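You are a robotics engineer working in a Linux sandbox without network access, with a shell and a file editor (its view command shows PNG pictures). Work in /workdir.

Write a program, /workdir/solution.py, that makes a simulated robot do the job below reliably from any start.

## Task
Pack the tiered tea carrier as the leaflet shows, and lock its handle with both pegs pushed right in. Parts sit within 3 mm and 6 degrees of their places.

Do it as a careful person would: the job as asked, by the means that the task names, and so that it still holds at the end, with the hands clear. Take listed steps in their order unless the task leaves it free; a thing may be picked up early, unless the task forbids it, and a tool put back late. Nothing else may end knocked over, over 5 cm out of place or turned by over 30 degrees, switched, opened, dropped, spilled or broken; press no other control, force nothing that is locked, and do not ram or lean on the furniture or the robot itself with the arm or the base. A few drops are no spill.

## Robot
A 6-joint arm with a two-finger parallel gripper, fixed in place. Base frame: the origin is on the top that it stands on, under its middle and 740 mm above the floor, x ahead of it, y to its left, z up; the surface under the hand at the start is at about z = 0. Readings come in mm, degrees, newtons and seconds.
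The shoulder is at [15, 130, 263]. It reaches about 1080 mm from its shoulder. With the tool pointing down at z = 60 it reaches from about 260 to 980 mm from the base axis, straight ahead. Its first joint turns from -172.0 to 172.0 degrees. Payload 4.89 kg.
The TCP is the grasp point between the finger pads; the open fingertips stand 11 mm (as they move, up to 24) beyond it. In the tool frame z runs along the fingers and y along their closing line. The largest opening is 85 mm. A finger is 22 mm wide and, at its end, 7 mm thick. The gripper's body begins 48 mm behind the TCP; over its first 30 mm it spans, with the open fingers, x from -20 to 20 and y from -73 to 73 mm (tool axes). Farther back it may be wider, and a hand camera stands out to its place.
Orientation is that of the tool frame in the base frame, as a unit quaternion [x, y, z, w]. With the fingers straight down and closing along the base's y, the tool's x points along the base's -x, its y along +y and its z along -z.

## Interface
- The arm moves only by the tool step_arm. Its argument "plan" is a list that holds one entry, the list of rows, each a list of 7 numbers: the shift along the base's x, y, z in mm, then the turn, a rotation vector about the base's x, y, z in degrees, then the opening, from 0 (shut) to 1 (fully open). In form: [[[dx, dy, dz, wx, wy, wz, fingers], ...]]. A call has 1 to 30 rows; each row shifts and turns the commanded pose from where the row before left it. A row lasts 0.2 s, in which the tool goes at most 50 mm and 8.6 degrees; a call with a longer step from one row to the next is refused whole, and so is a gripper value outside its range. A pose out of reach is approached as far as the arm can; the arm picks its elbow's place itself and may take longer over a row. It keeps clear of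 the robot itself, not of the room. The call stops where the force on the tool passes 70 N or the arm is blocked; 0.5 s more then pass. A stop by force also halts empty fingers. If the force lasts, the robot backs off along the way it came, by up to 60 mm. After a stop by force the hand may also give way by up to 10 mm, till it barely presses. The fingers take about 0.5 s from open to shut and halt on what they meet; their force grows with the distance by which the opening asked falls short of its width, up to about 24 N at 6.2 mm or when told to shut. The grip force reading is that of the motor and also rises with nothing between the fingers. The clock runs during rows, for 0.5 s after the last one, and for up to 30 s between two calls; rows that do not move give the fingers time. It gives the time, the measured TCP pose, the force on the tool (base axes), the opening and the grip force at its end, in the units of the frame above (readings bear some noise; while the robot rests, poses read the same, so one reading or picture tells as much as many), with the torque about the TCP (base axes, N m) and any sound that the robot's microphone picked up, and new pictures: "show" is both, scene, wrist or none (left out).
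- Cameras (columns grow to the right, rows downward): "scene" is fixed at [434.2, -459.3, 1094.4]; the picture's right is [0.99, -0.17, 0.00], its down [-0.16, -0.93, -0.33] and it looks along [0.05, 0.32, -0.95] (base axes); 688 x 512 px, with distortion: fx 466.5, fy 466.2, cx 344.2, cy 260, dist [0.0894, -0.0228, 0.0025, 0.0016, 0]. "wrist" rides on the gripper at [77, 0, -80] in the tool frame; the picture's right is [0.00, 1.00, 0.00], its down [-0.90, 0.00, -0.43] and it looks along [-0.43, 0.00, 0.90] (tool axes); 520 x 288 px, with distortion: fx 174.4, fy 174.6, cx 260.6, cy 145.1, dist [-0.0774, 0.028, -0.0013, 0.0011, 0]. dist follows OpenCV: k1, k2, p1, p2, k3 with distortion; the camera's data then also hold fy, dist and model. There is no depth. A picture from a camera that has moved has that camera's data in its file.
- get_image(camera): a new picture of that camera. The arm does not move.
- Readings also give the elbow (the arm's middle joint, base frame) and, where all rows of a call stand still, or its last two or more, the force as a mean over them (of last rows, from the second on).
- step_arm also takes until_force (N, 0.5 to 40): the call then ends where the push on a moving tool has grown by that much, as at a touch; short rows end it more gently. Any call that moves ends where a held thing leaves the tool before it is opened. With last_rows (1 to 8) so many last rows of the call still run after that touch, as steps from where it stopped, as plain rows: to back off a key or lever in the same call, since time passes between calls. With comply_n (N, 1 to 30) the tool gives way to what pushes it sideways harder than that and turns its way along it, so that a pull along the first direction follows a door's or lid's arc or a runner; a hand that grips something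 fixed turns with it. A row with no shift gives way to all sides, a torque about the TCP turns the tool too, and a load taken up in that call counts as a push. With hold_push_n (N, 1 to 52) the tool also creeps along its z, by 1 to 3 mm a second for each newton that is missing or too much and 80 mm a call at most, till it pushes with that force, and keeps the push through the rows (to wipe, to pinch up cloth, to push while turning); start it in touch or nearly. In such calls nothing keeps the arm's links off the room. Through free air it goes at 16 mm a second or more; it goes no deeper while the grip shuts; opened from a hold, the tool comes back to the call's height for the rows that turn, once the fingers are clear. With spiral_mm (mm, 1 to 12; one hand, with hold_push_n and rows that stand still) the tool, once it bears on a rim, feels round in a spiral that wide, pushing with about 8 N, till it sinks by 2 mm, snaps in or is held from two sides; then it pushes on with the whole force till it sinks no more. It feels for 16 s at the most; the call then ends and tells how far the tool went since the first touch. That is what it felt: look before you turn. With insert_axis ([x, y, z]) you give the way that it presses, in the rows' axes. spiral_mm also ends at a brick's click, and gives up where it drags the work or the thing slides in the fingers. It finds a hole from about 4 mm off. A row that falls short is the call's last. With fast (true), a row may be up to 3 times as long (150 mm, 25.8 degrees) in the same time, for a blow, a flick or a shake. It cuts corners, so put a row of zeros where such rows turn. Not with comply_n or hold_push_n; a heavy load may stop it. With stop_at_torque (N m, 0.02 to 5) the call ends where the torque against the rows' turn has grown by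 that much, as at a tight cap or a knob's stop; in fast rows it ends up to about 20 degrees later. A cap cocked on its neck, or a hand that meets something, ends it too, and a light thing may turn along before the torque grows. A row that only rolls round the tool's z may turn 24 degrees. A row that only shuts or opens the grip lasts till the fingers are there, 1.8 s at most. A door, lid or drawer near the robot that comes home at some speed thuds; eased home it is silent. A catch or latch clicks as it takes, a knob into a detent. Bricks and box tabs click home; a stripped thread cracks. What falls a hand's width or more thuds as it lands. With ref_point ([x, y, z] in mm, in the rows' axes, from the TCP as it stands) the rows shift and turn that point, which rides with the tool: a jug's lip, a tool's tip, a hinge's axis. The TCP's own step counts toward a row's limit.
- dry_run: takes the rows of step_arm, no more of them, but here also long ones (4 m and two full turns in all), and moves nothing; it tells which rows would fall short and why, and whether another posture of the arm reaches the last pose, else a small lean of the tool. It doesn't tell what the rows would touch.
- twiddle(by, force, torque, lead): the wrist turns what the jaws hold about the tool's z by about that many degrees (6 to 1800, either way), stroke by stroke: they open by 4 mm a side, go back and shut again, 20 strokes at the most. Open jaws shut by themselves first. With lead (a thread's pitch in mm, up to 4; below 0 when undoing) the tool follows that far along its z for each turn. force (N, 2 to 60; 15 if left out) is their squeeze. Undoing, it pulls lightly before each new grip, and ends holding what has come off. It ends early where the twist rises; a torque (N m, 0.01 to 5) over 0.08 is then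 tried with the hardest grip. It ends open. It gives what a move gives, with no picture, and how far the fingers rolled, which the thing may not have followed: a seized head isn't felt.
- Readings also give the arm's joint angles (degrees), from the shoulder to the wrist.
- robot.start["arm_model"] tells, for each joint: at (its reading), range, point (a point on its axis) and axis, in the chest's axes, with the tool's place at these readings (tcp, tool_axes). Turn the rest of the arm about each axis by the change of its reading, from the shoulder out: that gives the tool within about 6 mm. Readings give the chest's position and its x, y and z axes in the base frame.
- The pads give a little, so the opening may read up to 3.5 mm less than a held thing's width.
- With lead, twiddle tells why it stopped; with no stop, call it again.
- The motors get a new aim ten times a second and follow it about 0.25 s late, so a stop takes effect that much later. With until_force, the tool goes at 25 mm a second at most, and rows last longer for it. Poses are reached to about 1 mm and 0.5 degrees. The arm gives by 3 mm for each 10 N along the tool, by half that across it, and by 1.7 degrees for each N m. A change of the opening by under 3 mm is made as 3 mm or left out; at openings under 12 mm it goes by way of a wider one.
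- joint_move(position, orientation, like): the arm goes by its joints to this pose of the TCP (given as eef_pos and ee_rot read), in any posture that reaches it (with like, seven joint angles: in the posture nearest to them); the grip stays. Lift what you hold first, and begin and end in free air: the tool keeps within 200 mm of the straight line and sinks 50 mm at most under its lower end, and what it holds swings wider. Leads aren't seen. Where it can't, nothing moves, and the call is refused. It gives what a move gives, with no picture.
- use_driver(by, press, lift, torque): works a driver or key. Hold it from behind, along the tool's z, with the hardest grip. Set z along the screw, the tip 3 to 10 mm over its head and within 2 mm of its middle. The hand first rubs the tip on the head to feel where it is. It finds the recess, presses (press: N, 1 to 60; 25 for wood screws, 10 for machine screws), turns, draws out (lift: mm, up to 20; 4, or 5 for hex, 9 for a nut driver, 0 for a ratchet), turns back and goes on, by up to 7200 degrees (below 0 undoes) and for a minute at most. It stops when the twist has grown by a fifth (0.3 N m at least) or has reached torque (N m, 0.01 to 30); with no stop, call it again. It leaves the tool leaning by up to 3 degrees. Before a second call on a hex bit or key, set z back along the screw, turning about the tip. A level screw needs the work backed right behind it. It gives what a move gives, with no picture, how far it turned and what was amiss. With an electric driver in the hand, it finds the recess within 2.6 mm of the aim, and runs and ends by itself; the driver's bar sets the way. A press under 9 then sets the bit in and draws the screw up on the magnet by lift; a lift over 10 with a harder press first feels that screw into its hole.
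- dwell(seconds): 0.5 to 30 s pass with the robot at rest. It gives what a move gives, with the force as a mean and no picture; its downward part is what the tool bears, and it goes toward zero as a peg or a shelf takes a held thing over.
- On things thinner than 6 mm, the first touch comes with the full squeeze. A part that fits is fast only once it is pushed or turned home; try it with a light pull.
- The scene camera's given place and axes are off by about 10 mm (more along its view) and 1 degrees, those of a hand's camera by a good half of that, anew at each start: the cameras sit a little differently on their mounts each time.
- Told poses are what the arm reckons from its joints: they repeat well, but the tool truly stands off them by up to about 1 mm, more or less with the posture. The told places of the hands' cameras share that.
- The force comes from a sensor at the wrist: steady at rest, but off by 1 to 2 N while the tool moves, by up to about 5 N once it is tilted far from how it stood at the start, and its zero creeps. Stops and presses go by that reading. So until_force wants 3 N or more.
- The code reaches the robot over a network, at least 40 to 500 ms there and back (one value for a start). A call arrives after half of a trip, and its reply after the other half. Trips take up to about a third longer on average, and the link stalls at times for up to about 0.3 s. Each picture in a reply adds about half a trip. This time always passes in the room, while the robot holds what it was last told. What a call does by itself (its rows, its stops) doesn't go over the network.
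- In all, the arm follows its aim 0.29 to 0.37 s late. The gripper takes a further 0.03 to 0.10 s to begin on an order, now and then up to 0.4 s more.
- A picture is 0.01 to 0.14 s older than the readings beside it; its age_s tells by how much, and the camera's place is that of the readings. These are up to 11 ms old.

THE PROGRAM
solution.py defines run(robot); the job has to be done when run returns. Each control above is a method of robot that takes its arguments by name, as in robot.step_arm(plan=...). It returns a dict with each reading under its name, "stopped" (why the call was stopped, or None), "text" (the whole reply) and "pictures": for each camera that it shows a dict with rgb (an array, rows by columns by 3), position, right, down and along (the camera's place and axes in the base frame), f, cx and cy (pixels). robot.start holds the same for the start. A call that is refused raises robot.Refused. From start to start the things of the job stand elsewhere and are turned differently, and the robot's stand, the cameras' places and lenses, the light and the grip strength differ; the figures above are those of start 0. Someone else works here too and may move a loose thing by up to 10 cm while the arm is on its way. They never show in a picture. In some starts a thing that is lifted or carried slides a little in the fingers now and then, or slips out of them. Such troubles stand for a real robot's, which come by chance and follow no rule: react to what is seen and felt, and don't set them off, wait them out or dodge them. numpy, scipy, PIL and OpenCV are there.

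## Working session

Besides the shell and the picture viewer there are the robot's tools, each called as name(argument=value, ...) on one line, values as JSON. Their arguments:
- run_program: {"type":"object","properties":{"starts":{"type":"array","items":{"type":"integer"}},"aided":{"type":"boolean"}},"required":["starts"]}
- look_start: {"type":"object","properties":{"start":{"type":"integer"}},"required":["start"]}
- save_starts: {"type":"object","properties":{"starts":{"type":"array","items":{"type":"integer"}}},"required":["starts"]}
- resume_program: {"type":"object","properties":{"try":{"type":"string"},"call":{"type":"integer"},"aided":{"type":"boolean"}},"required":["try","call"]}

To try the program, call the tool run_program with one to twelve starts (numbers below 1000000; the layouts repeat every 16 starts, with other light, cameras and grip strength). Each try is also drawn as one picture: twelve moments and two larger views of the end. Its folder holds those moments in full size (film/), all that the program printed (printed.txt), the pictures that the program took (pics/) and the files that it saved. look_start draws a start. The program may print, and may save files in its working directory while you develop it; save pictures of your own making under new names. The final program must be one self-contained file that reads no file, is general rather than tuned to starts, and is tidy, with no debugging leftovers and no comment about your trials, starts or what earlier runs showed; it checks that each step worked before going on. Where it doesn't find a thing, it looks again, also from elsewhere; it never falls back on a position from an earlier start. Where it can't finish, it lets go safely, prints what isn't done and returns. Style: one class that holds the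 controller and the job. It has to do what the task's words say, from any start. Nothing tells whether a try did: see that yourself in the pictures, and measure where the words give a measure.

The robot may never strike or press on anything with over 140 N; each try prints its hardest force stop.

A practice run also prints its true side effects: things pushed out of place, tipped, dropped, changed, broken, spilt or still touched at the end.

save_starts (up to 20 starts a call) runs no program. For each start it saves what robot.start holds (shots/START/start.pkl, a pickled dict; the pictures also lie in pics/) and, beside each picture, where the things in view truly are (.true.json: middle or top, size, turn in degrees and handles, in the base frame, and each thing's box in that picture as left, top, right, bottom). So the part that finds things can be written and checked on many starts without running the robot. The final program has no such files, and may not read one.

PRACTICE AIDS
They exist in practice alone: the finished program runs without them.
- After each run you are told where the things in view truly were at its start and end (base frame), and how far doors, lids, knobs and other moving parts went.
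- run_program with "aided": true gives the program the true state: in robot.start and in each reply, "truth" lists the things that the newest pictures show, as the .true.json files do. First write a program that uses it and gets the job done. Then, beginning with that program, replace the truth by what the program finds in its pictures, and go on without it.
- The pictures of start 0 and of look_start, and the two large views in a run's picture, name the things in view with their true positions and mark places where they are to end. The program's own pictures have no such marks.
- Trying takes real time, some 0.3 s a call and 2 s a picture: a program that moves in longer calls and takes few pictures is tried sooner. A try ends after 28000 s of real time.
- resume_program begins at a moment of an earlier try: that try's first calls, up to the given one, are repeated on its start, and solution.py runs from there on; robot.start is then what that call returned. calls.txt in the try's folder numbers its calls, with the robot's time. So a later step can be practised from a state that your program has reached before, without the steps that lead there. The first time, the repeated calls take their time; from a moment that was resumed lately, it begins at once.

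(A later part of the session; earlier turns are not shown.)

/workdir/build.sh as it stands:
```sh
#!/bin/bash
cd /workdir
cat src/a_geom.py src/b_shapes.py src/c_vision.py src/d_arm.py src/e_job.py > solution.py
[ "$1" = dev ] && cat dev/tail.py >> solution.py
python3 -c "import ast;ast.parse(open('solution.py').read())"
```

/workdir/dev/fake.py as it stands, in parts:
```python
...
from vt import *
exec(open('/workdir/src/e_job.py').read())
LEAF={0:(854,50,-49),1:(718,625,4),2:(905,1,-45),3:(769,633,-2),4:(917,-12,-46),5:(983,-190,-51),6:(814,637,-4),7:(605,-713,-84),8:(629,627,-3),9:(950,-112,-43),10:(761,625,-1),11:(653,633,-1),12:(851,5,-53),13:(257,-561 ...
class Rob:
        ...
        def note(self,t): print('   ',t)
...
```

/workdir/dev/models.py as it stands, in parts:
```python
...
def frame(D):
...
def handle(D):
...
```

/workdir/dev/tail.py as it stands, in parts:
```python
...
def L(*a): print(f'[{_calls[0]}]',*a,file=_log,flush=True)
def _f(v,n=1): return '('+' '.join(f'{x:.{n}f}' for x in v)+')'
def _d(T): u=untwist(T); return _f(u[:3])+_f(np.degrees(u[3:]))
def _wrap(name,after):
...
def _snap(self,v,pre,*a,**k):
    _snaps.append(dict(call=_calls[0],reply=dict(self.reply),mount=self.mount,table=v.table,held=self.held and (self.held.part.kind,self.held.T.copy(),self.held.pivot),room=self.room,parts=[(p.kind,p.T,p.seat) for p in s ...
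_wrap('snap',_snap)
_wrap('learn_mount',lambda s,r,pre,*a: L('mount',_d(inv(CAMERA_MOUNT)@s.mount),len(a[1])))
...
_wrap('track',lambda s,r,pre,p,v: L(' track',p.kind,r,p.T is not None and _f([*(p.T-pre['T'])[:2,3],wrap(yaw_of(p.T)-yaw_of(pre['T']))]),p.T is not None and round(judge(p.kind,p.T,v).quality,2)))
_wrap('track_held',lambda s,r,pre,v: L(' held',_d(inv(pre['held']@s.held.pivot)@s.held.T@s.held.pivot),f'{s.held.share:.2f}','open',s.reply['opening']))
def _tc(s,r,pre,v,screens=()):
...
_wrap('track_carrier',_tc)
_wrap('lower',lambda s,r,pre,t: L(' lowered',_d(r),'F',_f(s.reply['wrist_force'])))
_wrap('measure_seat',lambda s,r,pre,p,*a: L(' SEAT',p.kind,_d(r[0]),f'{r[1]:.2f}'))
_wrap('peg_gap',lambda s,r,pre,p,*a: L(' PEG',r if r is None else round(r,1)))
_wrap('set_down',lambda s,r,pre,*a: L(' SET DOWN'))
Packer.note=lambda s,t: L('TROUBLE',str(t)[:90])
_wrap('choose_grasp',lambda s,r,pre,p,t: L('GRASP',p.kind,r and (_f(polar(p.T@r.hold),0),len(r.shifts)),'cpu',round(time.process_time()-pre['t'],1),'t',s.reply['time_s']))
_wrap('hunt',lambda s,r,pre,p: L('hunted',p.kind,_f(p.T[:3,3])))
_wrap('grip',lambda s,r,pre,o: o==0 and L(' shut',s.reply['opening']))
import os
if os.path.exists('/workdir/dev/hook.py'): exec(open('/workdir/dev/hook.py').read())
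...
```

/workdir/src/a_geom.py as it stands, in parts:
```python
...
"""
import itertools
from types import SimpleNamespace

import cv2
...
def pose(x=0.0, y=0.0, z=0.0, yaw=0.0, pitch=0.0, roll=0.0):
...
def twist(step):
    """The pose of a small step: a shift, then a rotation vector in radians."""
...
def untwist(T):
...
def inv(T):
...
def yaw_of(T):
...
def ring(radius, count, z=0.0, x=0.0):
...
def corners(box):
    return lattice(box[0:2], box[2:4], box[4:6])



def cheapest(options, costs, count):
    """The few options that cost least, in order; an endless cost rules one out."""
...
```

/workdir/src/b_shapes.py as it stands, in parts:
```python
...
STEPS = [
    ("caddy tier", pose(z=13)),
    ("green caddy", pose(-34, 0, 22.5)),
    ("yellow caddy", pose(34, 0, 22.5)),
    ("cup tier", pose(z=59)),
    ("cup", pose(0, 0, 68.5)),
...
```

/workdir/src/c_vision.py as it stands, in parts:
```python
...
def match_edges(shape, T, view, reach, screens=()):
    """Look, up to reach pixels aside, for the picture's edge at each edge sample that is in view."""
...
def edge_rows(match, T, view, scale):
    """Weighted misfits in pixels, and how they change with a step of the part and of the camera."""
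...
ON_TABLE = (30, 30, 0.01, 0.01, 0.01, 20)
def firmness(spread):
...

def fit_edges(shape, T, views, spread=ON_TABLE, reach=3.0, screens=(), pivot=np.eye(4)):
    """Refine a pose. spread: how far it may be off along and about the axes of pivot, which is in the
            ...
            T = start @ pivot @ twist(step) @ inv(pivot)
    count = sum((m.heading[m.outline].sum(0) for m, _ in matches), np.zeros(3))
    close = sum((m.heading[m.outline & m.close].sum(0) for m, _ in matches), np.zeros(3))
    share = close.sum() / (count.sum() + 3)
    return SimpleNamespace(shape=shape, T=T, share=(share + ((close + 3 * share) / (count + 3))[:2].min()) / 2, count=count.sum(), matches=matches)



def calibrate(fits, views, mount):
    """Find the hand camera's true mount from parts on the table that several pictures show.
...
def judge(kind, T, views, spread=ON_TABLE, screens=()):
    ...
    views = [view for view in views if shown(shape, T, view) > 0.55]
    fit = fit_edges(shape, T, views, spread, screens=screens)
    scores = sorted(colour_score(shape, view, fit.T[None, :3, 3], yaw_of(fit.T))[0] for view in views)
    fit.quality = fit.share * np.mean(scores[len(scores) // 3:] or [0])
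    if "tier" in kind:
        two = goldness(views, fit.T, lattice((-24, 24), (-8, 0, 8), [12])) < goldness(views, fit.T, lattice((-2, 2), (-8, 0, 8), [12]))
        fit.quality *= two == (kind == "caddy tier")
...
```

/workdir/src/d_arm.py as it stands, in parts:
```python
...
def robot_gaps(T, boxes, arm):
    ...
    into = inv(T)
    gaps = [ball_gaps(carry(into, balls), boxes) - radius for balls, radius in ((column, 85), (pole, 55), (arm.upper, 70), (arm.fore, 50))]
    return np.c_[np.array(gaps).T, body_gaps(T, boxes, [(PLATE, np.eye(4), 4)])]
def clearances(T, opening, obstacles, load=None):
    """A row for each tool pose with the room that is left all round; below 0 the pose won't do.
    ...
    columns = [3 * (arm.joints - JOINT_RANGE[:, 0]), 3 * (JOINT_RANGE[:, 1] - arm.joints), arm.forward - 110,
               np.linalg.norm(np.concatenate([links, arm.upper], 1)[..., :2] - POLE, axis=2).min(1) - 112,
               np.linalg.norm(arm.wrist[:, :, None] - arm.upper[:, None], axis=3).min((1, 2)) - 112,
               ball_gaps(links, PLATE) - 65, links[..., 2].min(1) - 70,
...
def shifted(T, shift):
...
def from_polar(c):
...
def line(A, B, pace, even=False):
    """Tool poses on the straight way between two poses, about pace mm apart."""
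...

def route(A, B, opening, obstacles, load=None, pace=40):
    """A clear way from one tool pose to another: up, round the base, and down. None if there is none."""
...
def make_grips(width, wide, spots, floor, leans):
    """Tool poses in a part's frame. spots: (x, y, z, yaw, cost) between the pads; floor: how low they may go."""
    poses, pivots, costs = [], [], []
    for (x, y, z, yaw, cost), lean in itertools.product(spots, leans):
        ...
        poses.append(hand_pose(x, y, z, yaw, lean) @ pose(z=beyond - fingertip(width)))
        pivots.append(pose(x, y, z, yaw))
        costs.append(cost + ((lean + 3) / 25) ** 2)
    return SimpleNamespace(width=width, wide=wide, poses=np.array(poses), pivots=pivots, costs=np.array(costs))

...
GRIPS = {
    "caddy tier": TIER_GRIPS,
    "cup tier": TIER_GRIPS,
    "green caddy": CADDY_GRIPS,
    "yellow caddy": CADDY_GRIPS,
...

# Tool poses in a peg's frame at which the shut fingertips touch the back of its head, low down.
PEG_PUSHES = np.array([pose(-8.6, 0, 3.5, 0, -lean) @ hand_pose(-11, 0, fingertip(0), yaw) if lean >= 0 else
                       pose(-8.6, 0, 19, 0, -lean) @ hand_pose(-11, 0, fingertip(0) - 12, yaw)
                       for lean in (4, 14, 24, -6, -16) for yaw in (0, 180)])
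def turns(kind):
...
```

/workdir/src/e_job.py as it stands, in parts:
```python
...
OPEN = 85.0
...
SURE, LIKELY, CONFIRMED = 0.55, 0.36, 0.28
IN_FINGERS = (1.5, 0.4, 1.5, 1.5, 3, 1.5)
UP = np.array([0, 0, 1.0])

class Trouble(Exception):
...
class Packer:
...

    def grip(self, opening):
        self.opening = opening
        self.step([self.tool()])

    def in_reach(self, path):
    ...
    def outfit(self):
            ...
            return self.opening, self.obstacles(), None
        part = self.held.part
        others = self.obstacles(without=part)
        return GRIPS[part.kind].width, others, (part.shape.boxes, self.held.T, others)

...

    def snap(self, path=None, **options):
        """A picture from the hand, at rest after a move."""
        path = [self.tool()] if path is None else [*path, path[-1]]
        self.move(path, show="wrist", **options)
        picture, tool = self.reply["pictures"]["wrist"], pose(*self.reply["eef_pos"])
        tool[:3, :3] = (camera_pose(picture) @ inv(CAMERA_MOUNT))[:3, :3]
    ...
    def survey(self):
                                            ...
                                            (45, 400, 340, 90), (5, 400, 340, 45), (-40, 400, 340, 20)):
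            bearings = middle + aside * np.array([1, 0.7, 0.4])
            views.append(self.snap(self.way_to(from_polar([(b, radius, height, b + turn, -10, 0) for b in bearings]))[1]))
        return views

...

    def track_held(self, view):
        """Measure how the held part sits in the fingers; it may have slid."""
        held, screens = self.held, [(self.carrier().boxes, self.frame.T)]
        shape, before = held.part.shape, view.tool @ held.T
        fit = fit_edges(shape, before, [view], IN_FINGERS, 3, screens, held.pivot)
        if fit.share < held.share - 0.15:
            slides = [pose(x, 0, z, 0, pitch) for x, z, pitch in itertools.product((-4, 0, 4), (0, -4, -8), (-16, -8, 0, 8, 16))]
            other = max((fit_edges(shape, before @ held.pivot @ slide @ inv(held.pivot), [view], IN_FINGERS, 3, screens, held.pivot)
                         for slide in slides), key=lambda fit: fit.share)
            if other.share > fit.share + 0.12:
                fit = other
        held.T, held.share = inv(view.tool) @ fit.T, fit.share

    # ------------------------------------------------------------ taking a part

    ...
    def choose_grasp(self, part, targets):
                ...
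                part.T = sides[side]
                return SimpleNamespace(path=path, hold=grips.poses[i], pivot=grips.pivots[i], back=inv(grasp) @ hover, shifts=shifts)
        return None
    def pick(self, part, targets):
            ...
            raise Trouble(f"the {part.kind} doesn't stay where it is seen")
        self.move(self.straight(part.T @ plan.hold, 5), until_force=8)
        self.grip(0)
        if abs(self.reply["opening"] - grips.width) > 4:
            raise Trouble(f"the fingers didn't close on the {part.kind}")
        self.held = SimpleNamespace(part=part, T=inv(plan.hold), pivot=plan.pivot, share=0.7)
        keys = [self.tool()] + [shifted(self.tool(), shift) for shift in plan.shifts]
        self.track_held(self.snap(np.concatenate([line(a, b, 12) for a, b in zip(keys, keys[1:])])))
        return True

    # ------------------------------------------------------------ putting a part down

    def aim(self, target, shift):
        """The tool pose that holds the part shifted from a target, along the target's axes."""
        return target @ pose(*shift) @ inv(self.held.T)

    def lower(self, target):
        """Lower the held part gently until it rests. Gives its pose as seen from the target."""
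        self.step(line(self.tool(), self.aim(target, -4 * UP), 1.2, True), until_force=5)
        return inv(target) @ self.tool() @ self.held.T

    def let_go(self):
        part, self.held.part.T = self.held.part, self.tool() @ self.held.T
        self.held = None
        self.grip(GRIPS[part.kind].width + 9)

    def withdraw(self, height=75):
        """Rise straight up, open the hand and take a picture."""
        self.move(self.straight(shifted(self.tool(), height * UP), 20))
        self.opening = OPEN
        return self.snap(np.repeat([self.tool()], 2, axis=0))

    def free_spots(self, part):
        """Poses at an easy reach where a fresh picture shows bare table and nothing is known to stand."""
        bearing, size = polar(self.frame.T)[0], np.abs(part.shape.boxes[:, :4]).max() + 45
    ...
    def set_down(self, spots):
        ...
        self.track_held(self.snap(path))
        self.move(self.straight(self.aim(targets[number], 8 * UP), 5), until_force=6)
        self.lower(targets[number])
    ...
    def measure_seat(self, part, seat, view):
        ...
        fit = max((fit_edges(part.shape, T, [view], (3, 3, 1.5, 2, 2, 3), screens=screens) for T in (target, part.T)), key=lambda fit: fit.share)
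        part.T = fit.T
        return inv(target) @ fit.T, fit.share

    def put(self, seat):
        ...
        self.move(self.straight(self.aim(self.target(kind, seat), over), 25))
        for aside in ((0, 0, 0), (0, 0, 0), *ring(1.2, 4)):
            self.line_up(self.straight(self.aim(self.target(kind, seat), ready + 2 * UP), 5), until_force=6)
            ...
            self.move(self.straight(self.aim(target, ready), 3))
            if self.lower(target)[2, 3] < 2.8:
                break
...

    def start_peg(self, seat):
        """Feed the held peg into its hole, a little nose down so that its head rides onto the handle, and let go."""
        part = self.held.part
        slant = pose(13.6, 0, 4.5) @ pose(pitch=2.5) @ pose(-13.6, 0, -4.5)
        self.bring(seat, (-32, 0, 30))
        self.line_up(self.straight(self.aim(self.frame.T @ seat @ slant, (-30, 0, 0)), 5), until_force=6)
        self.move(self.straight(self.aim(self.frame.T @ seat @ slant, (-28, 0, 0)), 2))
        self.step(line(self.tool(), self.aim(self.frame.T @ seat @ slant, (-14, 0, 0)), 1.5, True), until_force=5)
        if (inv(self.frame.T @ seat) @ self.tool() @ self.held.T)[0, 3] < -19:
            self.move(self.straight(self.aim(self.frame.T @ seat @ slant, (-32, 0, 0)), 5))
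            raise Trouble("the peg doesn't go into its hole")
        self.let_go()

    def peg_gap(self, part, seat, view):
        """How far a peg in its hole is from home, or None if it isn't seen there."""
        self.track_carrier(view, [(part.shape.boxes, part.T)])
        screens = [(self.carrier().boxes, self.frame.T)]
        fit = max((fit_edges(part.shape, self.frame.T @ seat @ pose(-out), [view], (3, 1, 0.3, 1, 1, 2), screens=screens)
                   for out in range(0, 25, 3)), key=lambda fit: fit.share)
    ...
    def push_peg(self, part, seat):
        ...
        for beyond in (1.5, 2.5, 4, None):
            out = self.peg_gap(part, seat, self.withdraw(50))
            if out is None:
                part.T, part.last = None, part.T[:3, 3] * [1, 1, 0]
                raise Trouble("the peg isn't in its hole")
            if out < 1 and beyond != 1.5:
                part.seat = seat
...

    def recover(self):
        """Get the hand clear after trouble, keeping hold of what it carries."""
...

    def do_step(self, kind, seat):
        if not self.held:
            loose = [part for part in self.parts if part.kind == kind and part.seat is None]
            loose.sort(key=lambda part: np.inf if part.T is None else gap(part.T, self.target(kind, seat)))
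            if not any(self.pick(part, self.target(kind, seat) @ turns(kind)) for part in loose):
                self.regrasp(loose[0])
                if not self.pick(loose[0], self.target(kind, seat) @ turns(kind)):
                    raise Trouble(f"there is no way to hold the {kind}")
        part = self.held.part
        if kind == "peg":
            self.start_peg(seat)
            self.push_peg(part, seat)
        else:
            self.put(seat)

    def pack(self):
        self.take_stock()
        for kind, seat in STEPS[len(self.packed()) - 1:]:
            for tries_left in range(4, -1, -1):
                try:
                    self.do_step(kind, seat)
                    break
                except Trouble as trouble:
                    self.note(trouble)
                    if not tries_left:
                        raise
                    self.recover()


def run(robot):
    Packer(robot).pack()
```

```bash
cd /workdir && python3 - <<'E'
def edit(p, pairs):
    s=open(p).read()
    for a,b in pairs:
        assert s.count(a)==1,(p,s.count(a),a[:70])
        s=s.replace(a,b)
    open(p,'w').write(s)
def between(p,start,end,new):
    s=open(p).read(); i=s.index(start); j=s.index(end,i) if end else len(s)
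    open(p,'w').write(s[:i]+new+s[j:])

V='src/c_vision.py'
between(V,'def fit_edges(','    count = sum(','''def fit_edges(shape, T, views, spread=ON_TABLE, reach=3.0, screens=()):
    """Refine a pose. spread: how far it may be off along and about its own axes; screens: what may hide
    the part. Gives the pose, the share of the outline that fits and the number of its samples."""
    prior = firmness(spread if shape.period else (*spread[:5], 0.001))
    start, step, matches = T, np.zeros(6), []
    for span in (reach, reach, (reach + 1.5) / 2, 1.75, 1.5, 1.5):
        matches = [(m, view) for view in views if (m := match_edges(shape, T, view, span, screens))]
        for _ in range(3 * bool(matches)):
            rows = [edge_rows(m, T, view, span / 4) for m, view in matches]
            A = np.vstack([r[1] for r in rows] + [prior])
            step = step - np.linalg.lstsq(A, np.concatenate([r[0] for r in rows] + [prior @ step]), rcond=None)[0]
            T = start @ twist(step)
''')
edit(V,[('''    fit = fit_edges(shape, T, views, spread, screens=screens)
    scores =''','''    fit = fit_edges(shape, T, views, spread, screens=screens)
    if 0.3 < fit.share < 0.65:
        others = [fit_edges(shape, fit.T @ pose(*shift), views, spread, screens=screens) for shift in ring(5, 4)]
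        fit = max([fit] + others, key=lambda other: other.share + 0.1 * (other is fit))
    scores ='''),
("matches=matches)\n\n\n\ndef calibrate","matches=matches)\n\n\ndef calibrate")])

A='src/d_arm.py'
edit(A,[("axis=2).min(1) - 112,\n               np.linalg.norm(arm.wrist","axis=2).min(1) - 104,\n               np.linalg.norm(arm.wrist"),
("(arm.upper, 70)","(arm.upper, 80)"),
("poses, pivots, costs = [], [], []","poses, costs = [], []"),
("        pivots.append(pose(x, y, z, yaw))\n",""),(" pivots=pivots,",""),
('''def route(A''','''def through(keys, pace):
    return np.concatenate([line(A, B, pace) for A, B in zip(keys, keys[1:])])


def route(A'''),
('''

# Tool poses in a peg's frame''','''
# As seen from a peg's seat: where its head can stand on the handle beside the post, and the slant,
# a little nose down, with which its head rides onto the handle.
PEG_REST = pose(-9.4, 17)
PEG_SLANT = pose(29, 0, 4.7) @ pose(pitch=1.5) @ pose(-29, 0, -4.5)

# Tool poses in a peg's frame''')])

J='src/e_job.py'
edit(J,[("IN_FINGERS = (1.5, 0.4, 1.5, 1.5, 3, 1.5)\n","IN_FINGERS, SLIDING = (1.5, 1.5, 0.01, 0.01, 0.01, 1.5), (0.01, 0.01, 4, 0.01, 0.01, 0.01)\nTRIES = 6\n"),
('''            bearings = middle + aside * np.array([1, 0.7, 0.4])
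            views.append(self.snap(self.way_to(from_polar([(b, radius, height, b + turn, -10, 0) for b in bearings]))[1]))
''','''            goals = from_polar([(bearing, radius + farther, height, bearing + turn, -10, 0)
                                for bearing in middle + aside * np.array([1, 0.7, 0.4, 0]) for farther in (0, 60, 120)])
            views.append(self.snap(self.way_to(goals[clearances(goals, OPEN, []).min(1) > 5])[1]))
'''),
("hold=grips.poses[i], pivot=grips.pivots[i], back","hold=grips.poses[i], back"),
('''    def grip(self, opening):
        self.opening = opening
        self.step([self.tool()])
''','''    def grip(self, opening, show="none"):
        self.opening = opening
        self.step([self.tool()], show)
'''),
('''        path = [self.tool()] if path is None else [*path, path[-1]]
        self.move(path, show="wrist", **options)
        picture,''','''        self.move([*path, path[-1]], show="wrist", **options)
        return self.last_view()

    def last_view(self):
        picture,'''),
("def snap(self, path=None, **options)","def snap(self, path, **options)"),
])
between(J,'    def track_held(','    # ------------------------------------------------------------ taking','''    def track_held(self, view):
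        """Measure how far the held part has slid down in the fingers since the last picture."""
        held, screens = self.held, [(self.carrier().boxes, self.frame.T)]
        before = view.tool @ held.seen
        fits = [fit_edges(held.part.shape, before @ pose(z=-slide), [view], SLIDING, 2, screens) for slide in (0, 3, 6, 9)]
        fit = max(fits, key=lambda fit: fit.share + 0.1 * (fit is fits[0]))
        if fit.share > 0.45 and fit.count > 0.6 * held.count:
            slide = inv(before) @ fit.T
            held.T, held.seen = held.T @ slide, held.seen @ slide

''')
between(J,'        self.move(self.straight(part.T @ plan.hold, 5), until_force=8)','    def let_go(','''        self.move(self.straight(part.T @ plan.hold, 5), until_force=8)
        self.close_on(part, inv(plan.hold))
        self.move(through([self.tool()] + [shifted(self.tool(), shift) for shift in plan.shifts], 12))
        return True

    def close_on(self, part, in_hand):
        """Shut the fingers, and check by their opening and by a picture that they hold the part as meant."""
        self.grip(0, "wrist")
        view = self.last_view()
        fit = fit_edges(part.shape, view.tool @ in_hand, [view], IN_FINGERS, 2.5)
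        if abs(self.reply["opening"] - GRIPS[part.kind].width) > 4 or fit.share < 0.3:
            raise Trouble(f"the fingers didn't close on the {part.kind}")
        seen = inv(view.tool) @ fit.T
        mean = in_hand @ twist(untwist(inv(in_hand) @ seen) / 2)
        self.held = SimpleNamespace(part=part, origin=part.T, T=mean, seen=seen, count=fit.count)

    # ------------------------------------------------------------ putting a part down

    def aim(self, target, shift=(0, 0, 0)):
        """The tool pose that holds the part shifted from a target, along the target's axes."""
        return target @ pose(*shift) @ inv(self.held.T)

    def offset(self, target):
        """Where the held part is, as seen from a target."""
        return (inv(target) @ self.tool() @ self.held.T)[:3, 3]

    def lower(self, target):
        """Lower the held part gently until it rests. Gives its height above the target."""
        if not self.step(line(self.tool(), self.aim(target, -7 * UP), 1.2, True), until_force=5):
            raise Trouble(f"the {self.held.part.kind} finds nothing to rest on")
        return self.offset(target)[2]

''')
edit(J,[("        part, self.held.part.T = self.held.part, self.tool() @ self.held.T\n        self.held = None\n",
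"        part = self.held.part\n        part.T, self.held = self.tool() @ self.held.T, None\n"),
("((0, 0, 0), (0, 0, 0), *ring(1.2, 4))","((0, 0, 0), *ring(1.3, 6)[[0, 3, 2, 5, 4, 1]])"),
("if self.lower(target)[2, 3] < 2.8:","if self.lower(target) < 2.8:"),
("self.aim(targets[number], 8 * UP), 5)","self.aim(targets[number], 10 * UP), 5)"),
])
between(J,'    def start_peg(','    def peg_gap(','''    def start_peg(self, seat):
        """Feel the handle's height with the held peg's head, then feed the peg into its hole and let go."""
        self.bring(seat @ PEG_REST, 30 * UP)
        self.line_up(self.straight(self.aim(self.frame.T @ seat @ PEG_REST, 10 * UP), 5), until_force=6)
        home = self.frame.T @ seat
        self.held.T = self.held.T @ pose(z=-self.lower(home @ PEG_REST))
        around = [self.aim(home @ PEG_REST, shift) for shift in ((0, 0, 4), (-22, 0, 4))] + [self.aim(home, (-31, 0, 2))]
        self.move(through([self.tool()] + around, 6))
        for aside, rise in ((0, 0), (0, -0.8), (0, 0.8), (1.2, 0), (-1.2, 0)):
            start, end = (self.aim(home @ pose(x, aside, rise) @ PEG_SLANT) for x in (-28, -14))
            self.move(self.straight(start, 2))
            self.step(line(self.tool(), end, 1.5, True), until_force=5)
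            if self.offset(home)[0] > -19:
                return self.let_go()
        self.move(self.straight(self.aim(home, (-32, 0, 1)), 5))
        raise Trouble("the peg doesn't go into its hole")

''')
edit(J,[('''        part.T = fit.T
        return -(inv(self.frame.T @ seat) @ fit.T)[0, 3] if fit.share > 0.45 else None
''','''        if fit.share < 0.45:
            return None
        part.T = fit.T
        return -(inv(self.frame.T @ seat) @ fit.T)[0, 3]
'''),
('''            out = self.peg_gap(part, seat, self.withdraw(50))
            if out is None:
''','''            out = self.peg_gap(part, seat, self.withdraw(50))
            if out is None:
                out = self.peg_gap(part, seat, self.look_at(part.T[:3, 3], 190, yaw_of(part.T) + 90))
            if out is None:
''')])
between(J,'    def recover(',None,'''    def do_step(self, kind, seat):
        """Bring one part of a kind to its seat, going on from wherever an earlier attempt has left it."""
        loose = [part for part in self.parts if part.kind == kind and part.seat is None]
        loose.sort(key=lambda part: np.inf if part.T is None else np.linalg.norm((part.T - self.target(kind, seat))[:3, 3]))
        in_hole = kind == "peg" and loose[0].T is not None and np.linalg.norm((loose[0].T - self.target(kind, seat))[:3, 3]) < 25
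        if not (self.held or in_hole or any(self.pick(part, self.target(kind, seat) @ turns(kind)) for part in loose)):
            self.regrasp(loose[0])
            if not self.pick(loose[0], self.target(kind, seat) @ turns(kind)):
                raise Trouble(f"there is no way to hold the {kind}")
        if kind != "peg":
            return self.put(seat)
        part = self.held.part if self.held else loose[0]
        if self.held:
            self.start_peg(seat)
        self.push_peg(part, seat)

    # ------------------------------------------------------------ the whole job

    def get_clear(self):
        """Raise the hand. It keeps hold of what it carries, and eases off anything else."""
        if not self.held and self.opening == 0:
            self.grip(min(self.reply["opening"] + 12, OPEN))
        for height in (120, 60, 30):
            goal = shifted(self.tool(), height * UP)
            if self.tool()[2, 3] < 260 and self.in_reach(goal[None]):
                self.step(self.straight(goal, 15))
                return

    def put_back(self):
        """Stand what the hand holds on the table, best where it came from."""
        if self.held:
            origin = self.held.origin
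            self.set_down(origin[None] if origin[2, 3] < 2 else self.free_spots(self.held.part))

    def attempt(self, *actions):
        """Run actions in turn. Gives the trouble that ended them, if any."""
        try:
            for action in actions:
                action()
        except (Trouble, self.robot.Refused) as trouble:
            return trouble
        return None

    def insist(self, action):
        """Try an action a few times, now and then with a fresh grip. Gives the last trouble if all tries fail."""
        trouble = self.attempt(action)
        for again in range(1, TRIES):
            if trouble:
                trouble = self.attempt(self.get_clear, *([] if again % 2 else [self.put_back]), action)
        return trouble

    def pack(self):
        trouble = self.insist(self.take_stock)
        for kind, seat in STEPS:
            trouble = trouble or self.insist(partial(self.do_step, kind, seat))
        if trouble:
            self.insist(self.put_back)
            left = ", ".join(kind for kind, _ in STEPS[len(self.packed()) - 1:])
            print(f"Not done, because {trouble}. Still to be packed: {left}.")
        self.attempt(self.get_clear)


def run(robot):
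    Packer(robot).pack()
''')
edit('src/a_geom.py',[("import itertools\n","import itertools\nfrom functools import partial\n"),("box[4:6])\n\n\n\ndef","box[4:6])\n\n\ndef")])

T='dev/tail.py'
edit(T,[("self.held.T.copy(),self.held.pivot)","self.held.T.copy(),np.eye(4),self.held.seen)"),
("_wrap('snap',_snap)","_wrap('last_view',_snap)"),
("_wrap('track_held',lambda s,r,pre,v: L(' held',_d(inv(pre['held']@s.held.pivot)@s.held.T@s.held.pivot),f'{s.held.share:.2f}','open',s.reply['opening']))",
"""def _th(s,r,pre,v):
    z=(inv(pre['held'])@s.held.T)[2,3]
    if abs(z)>0.9: L(' slid',round(z,1))
_wrap('track_held',_th)
def _co(s,r,pre,p,H):
    v=_snaps.pop() and s.last_view(); f=fit_edges(p.shape,v.tool@s.held.seen,[v],(.01,)*6); L(' closed',s.reply['opening'],_f([*(inv(H)@s.held.seen)[:2,3],yaw_of(inv(H)@s.held.seen)]),f'{f.share:.2f}/{f.count:.0f}')
_wrap('close_on',_co)
_wrap('offset',lambda s,r,pre,t: L(' at',_f(r),'F',_f(s.reply['wrist_force']),'stop' if s.reply['stopped'] else ''))"""),
("_wrap('lower',lambda s,r,pre,t: L(' lowered',_d(r),'F',_f(s.reply['wrist_force'])))\n",""),
("Packer.note=lambda s,t: L('TROUBLE',str(t)[:90])","_wrap('attempt',lambda s,r,pre,*a: r and L('TROUBLE',str(r)[:110]))"),
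("_wrap('grip',lambda s,r,pre,o: o==0 and L(' shut',s.reply['opening']))\n","")])
E
cat dev/fake.py; ls dev/hook.py
```

```text
import sys,time,pickle,traceback
sys.path.insert(0,'/workdir/dev')
from vt import *
exec(open('/workdir/src/e_job.py').read())
LEAF={0:(854,50,-49),1:(718,625,4),2:(905,1,-45),3:(769,633,-2),4:(917,-12,-46),5:(983,-190,-51),6:(814,637,-4),7:(605,-713,-84),8:(629,627,-3),9:(950,-112,-43),10:(761,625,-1),11:(653,633,-1),12:(851,5,-53),13:(257,-561,180),14:(940,-47,-43),15:(616,593,-3)}
class Rob:
    Refused=RuntimeError
    def __init__(s,T): s.T=T; s.t=0; s.start=s.rep(85); s.p=None
    def rep(s,o): return dict(eef_pos=s.T[:3,3].tolist(),ee_rot=Rotation.from_matrix(s.T[:3,:3]).as_quat().tolist(),opening=o,stopped=None,time_s=s.t,wrist_force=[0,0,0])
    def step_arm(s,plan,**k):
        for r in plan[0]:
            assert np.linalg.norm(r[:3])<=50 and np.linalg.norm(r[3:6])<=8.6,r
            s.T=s.T.copy(); s.T[:3,3]+=r[:3]; s.T[:3,:3]=Rotation.from_rotvec(r[3:6],degrees=True).as_matrix()@s.T[:3,:3]; s.t+=.2
        return s.rep(r[6]*85 or s.w)
    def dry_run(s,plan): return {}
def make(s,jit=None):
    class P(Packer):
        def snap(self,path=None,**k):
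            self.move([self.tool()] if path is None else path); return SimpleNamespace(tool=self.tool())
        def note(self,t): print('   ',t)
        def lower(self,t):
            self.move(line(self.tool(),self.aim(t,(0,0,0)),2,True)); return np.eye(4)
        def peg_gap(self,part,seat,v):
            self.k=getattr(self,'k',0)+1; return 14*(self.k%2)
        def overview(self): return SimpleNamespace(maps={'table':np.ones((2,2))},valid=np.ones((2,2)),camera=np.eye(4),K=np.eye(3))
        def track(self,part,v): self.robot.w=GRIPS[part.kind].width; return True
        def track_held(self,*a): pass
        def track_carrier(self,*a): return True
        def note_put(self,*a): pass
        def note_seat(self,*a): pass
        def take_stock(self):
            Lf=pose(*LEAF[s][:2],0,LEAF[s][2])@pose(y=-29)
            self.room=[(LEAFLET[0],Lf@LEAFLET[1],14),(BEHIND_LEAFLET,Lf,14)]
            for t in layout(s):
                k=NAME[t['name']]
                for p in self.parts:
                    if p.kind==k and p.T is None: p.T=truepose(t); break
            b=polar(self.frame.T)[0]; self.robot.T=from_polar((b,450,330,b+180,-10,0))[0]; self.reply=self.robot.rep(85)
    return P(Rob(np.eye(4)))
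def fit_edges(shape,T,*a,**k): return SimpleNamespace(T=T,share=1,count=100)
if __name__=='__main__':
    for s in map(int,sys.argv[1:]):
        p=make(s); t0=time.time()
        try: p.pack(); e='ok'
        except Trouble as x: e=str(x)
        print(s,e,sum(q.seat is not None for q in p.parts),p.held and p.held.part.kind,round(p.robot.t),round(time.time()-t0))ls: cannot access 'dev/hook.py': No such file or directory
```

```bash
cd /workdir/dev && export OMP_NUM_THREADS=1 OPENBLAS_NUM_THREADS=1 && python3 - <<'E'
s=open('fake.py').read()
s=s.replace("        def note(self,t): print('   ',t)\n","        def last_view(self): return SimpleNamespace(tool=self.tool())\n        def attempt(self,*a):\n            t=super().attempt(*a)\n            if t: print('   ',t)\n            return t\n").replace("2,True)); return np.eye(4)","2,True)); return 0")
open('fake.py','w').write(s)
E
(python3 fake.py $(seq 0 7) > /tmp/f1 2>&1 & python3 fake.py $(seq 8 15) > /tmp/f2 2>&1; wait; cat /tmp/f1 /tmp/f2 | tail -30 | tr '\n' ';'); cd .. && ./build.sh dev
```

```text
0 ok 12 None 284 2;1 ok 12 None 283 4;2 ok 12 None 278 3;3 ok 12 None 283 3;4 ok 12 None 291 3;5 ok 12 None 284 3;6 ok 12 None 275 2;7 ok 12 None 294 4;8 ok 12 None 271 2;9 ok 12 None 296 3;10 ok 12 None 280 3;11 ok 12 None 285 2;12 ok 12 None 294 3;13 ok 12 None 273 3;14 ok 12 None 278 2;15 ok 12 None 288 3;
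```

run_program(starts=[3,4,5,6,7,8,10,11,13,14,15,17], aided=true)

```text
start 3: the program ran to its end; ended at 975 s after 390 calls; force stops 0; side effects: none; picture: runs/014_start3/film.png
truly, at the start (base frame, mm): carrier frame middle [483.0, 305.0, 84.0], turned 133.0 degrees; caddy tier middle [251.0, 415.0, 26.0], turned -170.0 degrees; green tea caddy middle [-31.0, 213.0, 17.0], turned -30.0 degrees; yellow tea caddy middle [6.0, 314.0, 17.0], turned -121.0 degrees; cup tier middle [237.0, 195.0, 26.0], turned -30.0 degrees; tasting cup middle [677.0, 466.0, 17.0], turned 163.0 degrees; tasting cup middle [893.0, 194.0, 17.0], turned -128.0 degrees; tasting cup middle [686.0, 56.0, 17.0], turned 2.0 degrees; carrier lid middle [902.0, 412.0, 16.0], turned 141.0 degrees; carrier handle middle [524.0, 101.0, 26.0], turned -5.0 degrees; locking peg middle [719.0, 378.0, 10.0], turned -27.0 degrees; locking peg middle [813.0, 231.0, 10.0], turned 99.0 degrees
truly, at the end (base frame, mm): carrier frame middle [481.0, 306.0, 84.0], turned 134.0 degrees; caddy tier middle [481.0, 307.0, 39.0], turned 134.0 degrees; cup tier middle [481.0, 307.0, 85.0], turned -46.0 degrees; carrier lid middle [481.0, 307.0, 121.0], turned -46.0 degrees; carrier handle middle [481.0, 306.0, 165.0], turned -46.0 degrees; locking peg middle [542.0, 243.0, 161.0], turned -46.0 degrees; locking peg middle [719.0, 424.0, 22.0], turned 152.0 degrees
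Not done, because the peg can't be found. Still to be packed: peg.

start 4: the program ran to its end; ended at 618 s after 230 calls; force stops 0; side effects: none; picture: runs/014_start4/film.png
truly, at the start (base frame, mm): carrier frame middle [543.0, 62.0, 84.0], turned 145.0 degrees; caddy tier middle [351.0, 172.0, 26.0], turned -109.0 degrees; green tea caddy middle [231.0, 262.0, 17.0], turned -46.0 degrees; yellow tea caddy middle [196.0, 378.0, 17.0], turned -78.0 degrees; cup tier middle [248.0, -25.0, 26.0], turned -29.0 degrees; tasting cup middle [639.0, -411.0, 17.0], turned -139.0 degrees; tasting cup middle [766.0, -393.0, 17.0], turned -90.0 degrees; tasting cup middle [824.0, -341.0, 17.0], turned 43.0 degrees; carrier lid middle [685.0, -106.0, 16.0], turned 85.0 degrees; carrier handle middle [389.0, -279.0, 26.0], turned 127.0 degrees; locking peg middle [554.0, -251.0, 10.0], turned 178.0 degrees; locking peg middle [617.0, -335.0, 10.0], turned -8.0 degrees
truly, at the end (base frame, mm): carrier frame middle [542.0, 63.0, 84.0], turned 145.0 degrees; caddy tier middle [542.0, 63.0, 39.0], turned 145.0 degrees; cup tier middle [542.0, 63.0, 85.0], turned 146.0 degrees; carrier lid middle [542.0, 64.0, 121.0], turned 146.0 degrees; carrier handle middle [542.0, 63.0, 165.0], turned 145.0 degrees; locking peg middle [615.0, 13.0, 161.0], turned -35.0 degrees; locking peg middle [469.0, 114.0, 161.0], turned 145.0 degrees

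start 5: the program ran to its end; ended at 580 s after 225 calls; force stops 0; side effects: none; picture: runs/014_start5/film.png
truly, at the start (base frame, mm): carrier frame middle [587.0, -134.0, 84.0], turned 56.0 degrees; caddy tier middle [526.0, 83.0, 26.0], turned -37.0 degrees; green tea caddy middle [398.0, 180.0, 17.0], turned 97.0 degrees; yellow tea caddy middle [317.0, 111.0, 17.0], turned -75.0 degrees; cup tier middle [318.0, -71.0, 26.0], turned -45.0 degrees; tasting cup middle [794.0, -316.0, 17.0], turned -103.0 degrees; tasting cup middle [826.0, -513.0, 17.0], turned -115.0 degrees; tasting cup middle [941.0, -426.0, 17.0], turned -158.0 degrees; carrier lid middle [623.0, -417.0, 16.0], turned 148.0 degrees; carrier handle middle [353.0, -367.0, 26.0], turned 145.0 degrees; locking peg middle [516.0, -289.0, 10.0], turned 34.0 degrees; locking peg middle [672.0, -300.0, 10.0], turned 138.0 degrees
truly, at the end (base frame, mm): carrier frame middle [586.0, -135.0, 84.0], turned 56.0 degrees; caddy tier middle [587.0, -135.0, 39.0], turned -123.0 degrees; cup tier middle [587.0, -136.0, 85.0], turned -123.0 degrees; carrier lid middle [587.0, -137.0, 121.0], turned 56.0 degrees; carrier handle middle [586.0, -135.0, 165.0], turned 56.0 degrees; locking peg middle [537.0, -209.0, 161.0], turned -124.0 degrees; locking peg middle [636.0, -62.0, 161.0], turned 56.0 degrees

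start 6: the program ran to its end; ended at 1237 s after 440 calls; force stops 0; side effects: none; picture: runs/014_start6/film.png
truly, at the start (base frame, mm): carrier frame middle [473.0, 367.0, 84.0], turned 83.0 degrees; caddy tier middle [244.0, 446.0, 26.0], turned -174.0 degrees; green tea caddy middle [124.0, 200.0, 17.0], turned 142.0 degrees; yellow tea caddy middle [67.0, 375.0, 17.0], turned -99.0 degrees; cup tier middle [279.0, 215.0, 26.0], turned -14.0 degrees; tasting cup middle [894.0, 280.0, 17.0], turned 61.0 degrees; tasting cup middle [949.0, 419.0, 17.0], turned 121.0 degrees; tasting cup middle [704.0, 191.0, 17.0], turned -18.0 degrees; carrier lid middle [736.0, 362.0, 16.0], turned -156.0 degrees; carrier handle middle [568.0, 154.0, 26.0], turned 137.0 degrees; locking peg middle [596.0, 395.0, 10.0], turned -76.0 degrees; locking peg middle [786.0, 241.0, 10.0], turned -86.0 degrees
truly, at the end (base frame, mm): carrier frame middle [473.0, 369.0, 84.0], turned 83.0 degrees; caddy tier middle [473.0, 369.0, 39.0], turned -97.0 degrees; cup tier middle [474.0, 369.0, 85.0], turned 83.0 degrees; carrier lid middle [474.0, 369.0, 121.0], turned -97.0 degrees; carrier handle middle [473.0, 368.0, 165.0], turned -97.0 degrees; locking peg middle [463.0, 281.0, 161.0], turned -97.0 degrees; locking peg middle [609.0, 380.0, 22.0], turned -21.0 degrees
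Not done, because the peg can't be found. Still to be packed: peg.

start 7: the program ran to its end; ended at 588 s after 230 calls; force stops 0; side effects: none; picture: runs/014_start7/film.png
truly, at the start (base frame, mm): carrier frame middle [454.0, -368.0, 84.0], turned -161.0 degrees; caddy tier middle [466.0, -166.0, 26.0], turned -82.0 degrees; green tea caddy middle [2.0, -381.0, 17.0], turned 154.0 degrees; yellow tea caddy middle [326.0, -173.0, 17.0], turned 177.0 degrees; cup tier middle [212.0, -228.0, 26.0], turned -87.0 degrees; tasting cup middle [296.0, -954.0, 17.0], turned 171.0 degrees; tasting cup middle [105.0, -877.0, 17.0], turned -33.0 degrees; tasting cup middle [12.0, -676.0, 17.0], turned 92.0 degrees; carrier lid middle [318.0, -625.0, 16.0], turned -7.0 degrees; carrier handle middle [118.0, -459.0, 26.0], turned -111.0 degrees; locking peg middle [244.0, -510.0, 10.0], turned 120.0 degrees; locking peg middle [285.0, -738.0, 10.0], turned 83.0 degrees
truly, at the end (base frame, mm): carrier frame middle [453.0, -368.0, 84.0], turned -161.0 degrees; caddy tier middle [453.0, -369.0, 39.0], turned 19.0 degrees; cup tier middle [453.0, -369.0, 85.0], turned -161.0 degrees; carrier lid middle [453.0, -369.0, 121.0], turned 19.0 degrees; carrier handle middle [453.0, -368.0, 165.0], turned -161.0 degrees; locking peg middle [369.0, -397.0, 161.0], turned -161.0 degrees; locking peg middle [537.0, -339.0, 161.0], turned 19.0 degrees

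start 8: the program ran to its end; ended at 582 s after 231 calls; force stops 0; side effects: none; picture: runs/014_start8/film.png
truly, at the start (base frame, mm): carrier frame middle [497.0, 329.0, 84.0], turned -140.0 degrees; caddy tier middle [210.0, 520.0, 26.0], turned -119.0 degrees; green tea caddy middle [61.0, 342.0, 17.0], turned -7.0 degrees; yellow tea caddy middle [61.0, 465.0, 17.0], turned -73.0 degrees; cup tier middle [229.0, 228.0, 26.0], turned -23.0 degrees; tasting cup middle [812.0, 146.0, 17.0], turned -125.0 degrees; tasting cup middle [880.0, 295.0, 17.0], turned 162.0 degrees; tasting cup middle [563.0, 69.0, 17.0], turned -153.0 degrees; carrier lid middle [718.0, 331.0, 16.0], turned -93.0 degrees; carrier handle middle [391.0, 74.0, 26.0], turned 12.0 degrees; locking peg middle [624.0, 191.0, 10.0], turned -174.0 degrees; locking peg middle [736.0, 133.0, 10.0], turned -61.0 degrees
truly, at the end (base frame, mm): carrier frame middle [498.0, 330.0, 84.0], turned -140.0 degrees; caddy tier middle [497.0, 331.0, 39.0], turned -140.0 degrees; cup tier middle [497.0, 331.0, 85.0], turned 40.0 degrees; carrier lid middle [497.0, 330.0, 121.0], turned -139.0 degrees; carrier handle middle [498.0, 330.0, 165.0], turned 41.0 degrees; locking peg middle [431.0, 273.0, 161.0], turned -140.0 degrees; locking peg middle [565.0, 388.0, 161.0], turned 41.0 degrees; tea carrier leaflet middle [629.0, 627.0, 133.0], turned -3.0 degrees

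start 10: the program ran to its end; ended at 614 s after 239 calls; force stops 0; side effects: none; picture: runs/014_start10/film.png
truly, at the start (base frame, mm): carrier frame middle [657.0, 384.0, 84.0], turned 85.0 degrees; caddy tier middle [303.0, 432.0, 26.0], turned -130.0 degrees; green tea caddy middle [-6.0, 252.0, 17.0], turned -24.0 degrees; yellow tea caddy middle [33.0, 354.0, 17.0], turned 132.0 degrees; cup tier middle [206.0, 172.0, 26.0], turned -25.0 degrees; tasting cup middle [871.0, 12.0, 17.0], turned 20.0 degrees; tasting cup middle [853.0, 318.0, 17.0], turned -140.0 degrees; tasting cup middle [910.0, 200.0, 17.0], turned -65.0 degrees; carrier lid middle [671.0, 36.0, 16.0], turned -162.0 degrees; carrier handle middle [479.0, 149.0, 26.0], turned 76.0 degrees; locking peg middle [635.0, 178.0, 10.0], turned -100.0 degrees; locking peg middle [791.0, 281.0, 10.0], turned 59.0 degrees
truly, at the end (base frame, mm): carrier frame middle [658.0, 391.0, 84.0], turned 85.0 degrees; caddy tier middle [658.0, 391.0, 39.0], turned 85.0 degrees; cup tier middle [658.0, 391.0, 85.0], turned -95.0 degrees; carrier lid middle [658.0, 391.0, 121.0], turned 85.0 degrees; carrier handle middle [658.0, 390.0, 165.0], turned 85.0 degrees; locking peg middle [650.0, 302.0, 161.0], turned -95.0 degrees; locking peg middle [665.0, 479.0, 161.0], turned 85.0 degrees; tea carrier leaflet middle [749.0, 611.0, 133.0], turned 1.0 degrees

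start 11: the program ran to its end; ended at 657 s after 216 calls; force stops 0; side effects: none; picture: runs/014_start11/film.png
truly, at the start (base frame, mm): carrier frame middle [378.0, 370.0, 84.0], turned 98.0 degrees; caddy tier middle [150.0, 360.0, 26.0], turned 2.0 degrees; green tea caddy middle [-45.0, 277.0, 17.0], turned 85.0 degrees; yellow tea caddy middle [301.0, 548.0, 17.0], turned 138.0 degrees; cup tier middle [124.0, 194.0, 26.0], turned 17.0 degrees; tasting cup middle [557.0, -19.0, 17.0], turned -173.0 degrees; tasting cup middle [871.0, 255.0, 17.0], turned 61.0 degrees; tasting cup middle [508.0, 235.0, 17.0], turned 177.0 degrees; carrier lid middle [808.0, 412.0, 16.0], turned -103.0 degrees; carrier handle middle [366.0, 101.0, 26.0], turned 126.0 degrees; locking peg middle [574.0, 265.0, 10.0], turned 178.0 degrees; locking peg middle [646.0, 353.0, 10.0], turned -30.0 degrees
truly, at the end (base frame, mm): carrier frame middle [378.0, 372.0, 84.0], turned 98.0 degrees; caddy tier middle [378.0, 372.0, 39.0], turned 99.0 degrees; cup tier middle [378.0, 371.0, 85.0], turned 99.0 degrees; carrier lid middle [378.0, 372.0, 121.0], turned -81.0 degrees; carrier handle middle [378.0, 371.0, 165.0], turned 98.0 degrees; locking peg middle [390.0, 284.0, 161.0], turned -82.0 degrees; locking peg middle [365.0, 459.0, 161.0], turned 98.0 degrees; tea carrier leaflet middle [647.0, 637.0, 133.0], turned -1.0 degrees

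start 13: the program ran to its end; ended at 674 s after 227 calls; force stops 0; side effects: none; picture: runs/014_start13/film.png
truly, at the start (base frame, mm): carrier frame middle [467.0, -342.0, 84.0], turned -95.0 degrees; caddy tier middle [655.0, -527.0, 26.0], turned -60.0 degrees; green tea caddy middle [821.0, -413.0, 17.0], turned 68.0 degrees; yellow tea caddy middle [939.0, -293.0, 17.0], turned 61.0 degrees; cup tier middle [743.0, -192.0, 26.0], turned -171.0 degrees; tasting cup middle [350.0, -196.0, 17.0], turned 61.0 degrees; tasting cup middle [131.0, -292.0, 17.0], turned 116.0 degrees; tasting cup middle [249.0, -384.0, 17.0], turned -86.0 degrees; carrier lid middle [293.0, -59.0, 16.0], turned 179.0 degrees; carrier handle middle [509.0, -132.0, 26.0], turned 24.0 degrees; locking peg middle [359.0, -333.0, 10.0], turned 106.0 degrees; locking peg middle [269.0, -325.0, 10.0], turned 77.0 degrees; tea carrier leaflet middle [257.0, -561.0, 133.0], turned 180.0 degrees
truly, at the end (base frame, mm): carrier frame middle [467.0, -343.0, 84.0], turned -95.0 degrees; caddy tier middle [467.0, -342.0, 39.0], turned -95.0 degrees; cup tier middle [466.0, -342.0, 85.0], turned 86.0 degrees; carrier lid middle [467.0, -342.0, 121.0], turned 85.0 degrees; carrier handle middle [466.0, -343.0, 165.0], turned 85.0 degrees; locking peg middle [459.0, -431.0, 161.0], turned -95.0 degrees; locking peg middle [474.0, -255.0, 161.0], turned 85.0 degrees

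start 14: the program ran to its end; ended at 673 s after 222 calls; force stops 0; side effects: none; picture: runs/014_start14/film.png
truly, at the start (base frame, mm): carrier frame middle [514.0, 9.0, 84.0], turned -160.0 degrees; caddy tier middle [400.0, 208.0, 26.0], turned -9.0 degrees; green tea caddy middle [241.0, -113.0, 17.0], turned -2.0 degrees; yellow tea caddy middle [228.0, 290.0, 17.0], turned 164.0 degrees; cup tier middle [231.0, 77.0, 26.0], turned -51.0 degrees; tasting cup middle [816.0, -241.0, 17.0], turned -61.0 degrees; tasting cup middle [705.0, -436.0, 17.0], turned -153.0 degrees; tasting cup middle [842.0, -436.0, 17.0], turned 40.0 degrees; carrier lid middle [660.0, -127.0, 16.0], turned -158.0 degrees; carrier handle middle [329.0, -205.0, 26.0], turned 38.0 degrees; locking peg middle [412.0, -312.0, 10.0], turned 104.0 degrees; locking peg middle [566.0, -401.0, 10.0], turned -167.0 degrees
truly, at the end (base frame, mm): carrier frame middle [513.0, 9.0, 84.0], turned -160.0 degrees; caddy tier middle [512.0, 9.0, 39.0], turned 20.0 degrees; cup tier middle [513.0, 9.0, 85.0], turned 20.0 degrees; carrier lid middle [513.0, 9.0, 121.0], turned 20.0 degrees; carrier handle middle [513.0, 9.0, 165.0], turned 20.0 degrees; locking peg middle [430.0, -22.0, 161.0], turned -160.0 degrees; locking peg middle [596.0, 39.0, 161.0], turned 20.0 degrees; tea carrier leaflet middle [930.0, -56.0, 133.0], turned -42.0 degrees

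start 15: the program ran to its end; ended at 600 s after 238 calls; force stops 0; side effects: none; picture: runs/014_start15/film.png
truly, at the start (base frame, mm): carrier frame middle [434.0, 298.0, 84.0], turned -34.0 degrees; caddy tier middle [197.0, 303.0, 26.0], turned -3.0 degrees; green tea caddy middle [0.0, 160.0, 17.0], turned -102.0 degrees; yellow tea caddy middle [163.0, 418.0, 17.0], turned 12.0 degrees; cup tier middle [202.0, 102.0, 26.0], turned -10.0 degrees; tasting cup middle [600.0, 36.0, 17.0], turned 164.0 degrees; tasting cup middle [949.0, 106.0, 17.0], turned 38.0 degrees; tasting cup middle [538.0, 443.0, 17.0], turned 176.0 degrees; carrier lid middle [737.0, 256.0, 16.0], turned -162.0 degrees; carrier handle middle [428.0, 46.0, 26.0], turned 2.0 degrees; locking peg middle [590.0, 198.0, 10.0], turned -137.0 degrees; locking peg middle [844.0, 102.0, 10.0], turned 151.0 degrees
truly, at the end (base frame, mm): carrier frame middle [433.0, 299.0, 84.0], turned -34.0 degrees; caddy tier middle [433.0, 299.0, 39.0], turned 146.0 degrees; cup tier middle [433.0, 299.0, 85.0], turned -34.0 degrees; carrier lid middle [433.0, 299.0, 121.0], turned 146.0 degrees; carrier handle middle [433.0, 300.0, 165.0], turned -34.0 degrees; locking peg middle [507.0, 250.0, 161.0], turned -34.0 degrees; locking peg middle [359.0, 348.0, 161.0], turned 146.0 degrees; tea carrier leaflet middle [616.0, 593.0, 133.0], turned -3.0 degrees

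start 17: the program ran to its end; ended at 637 s after 276 calls; force stops 0; side effects: none; picture: runs/014_start17/film.png
truly, at the start (base frame, mm): carrier frame middle [527.0, 391.0, 84.0], turned 30.0 degrees; caddy tier middle [240.0, 387.0, 26.0], turned 86.0 degrees; green tea caddy middle [-42.0, 260.0, 17.0], turned 18.0 degrees; yellow tea caddy middle [30.0, 341.0, 17.0], turned -4.0 degrees; cup tier middle [157.0, 185.0, 26.0], turned -25.0 degrees; tasting cup middle [773.0, 336.0, 17.0], turned -111.0 degrees; tasting cup middle [925.0, 361.0, 17.0], turned -128.0 degrees; tasting cup middle [825.0, 417.0, 17.0], turned 147.0 degrees; carrier lid middle [689.0, 97.0, 16.0], turned -67.0 degrees; carrier handle middle [420.0, 154.0, 26.0], turned -149.0 degrees; locking peg middle [704.0, 324.0, 10.0], turned -111.0 degrees; locking peg middle [710.0, 247.0, 10.0], turned -104.0 degrees
truly, at the end (base frame, mm): carrier frame middle [528.0, 391.0, 84.0], turned 30.0 degrees; caddy tier middle [528.0, 391.0, 39.0], turned 30.0 degrees; cup tier middle [528.0, 391.0, 85.0], turned 30.0 degrees; carrier lid middle [527.0, 391.0, 121.0], turned -150.0 degrees; carrier handle middle [527.0, 391.0, 165.0], turned -150.0 degrees; locking peg middle [451.0, 347.0, 161.0], turned -150.0 degrees; locking peg middle [604.0, 436.0, 161.0], turned 30.0 degrees; tea carrier leaflet middle [716.0, 623.0, 133.0], turned 4.0 degrees
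```

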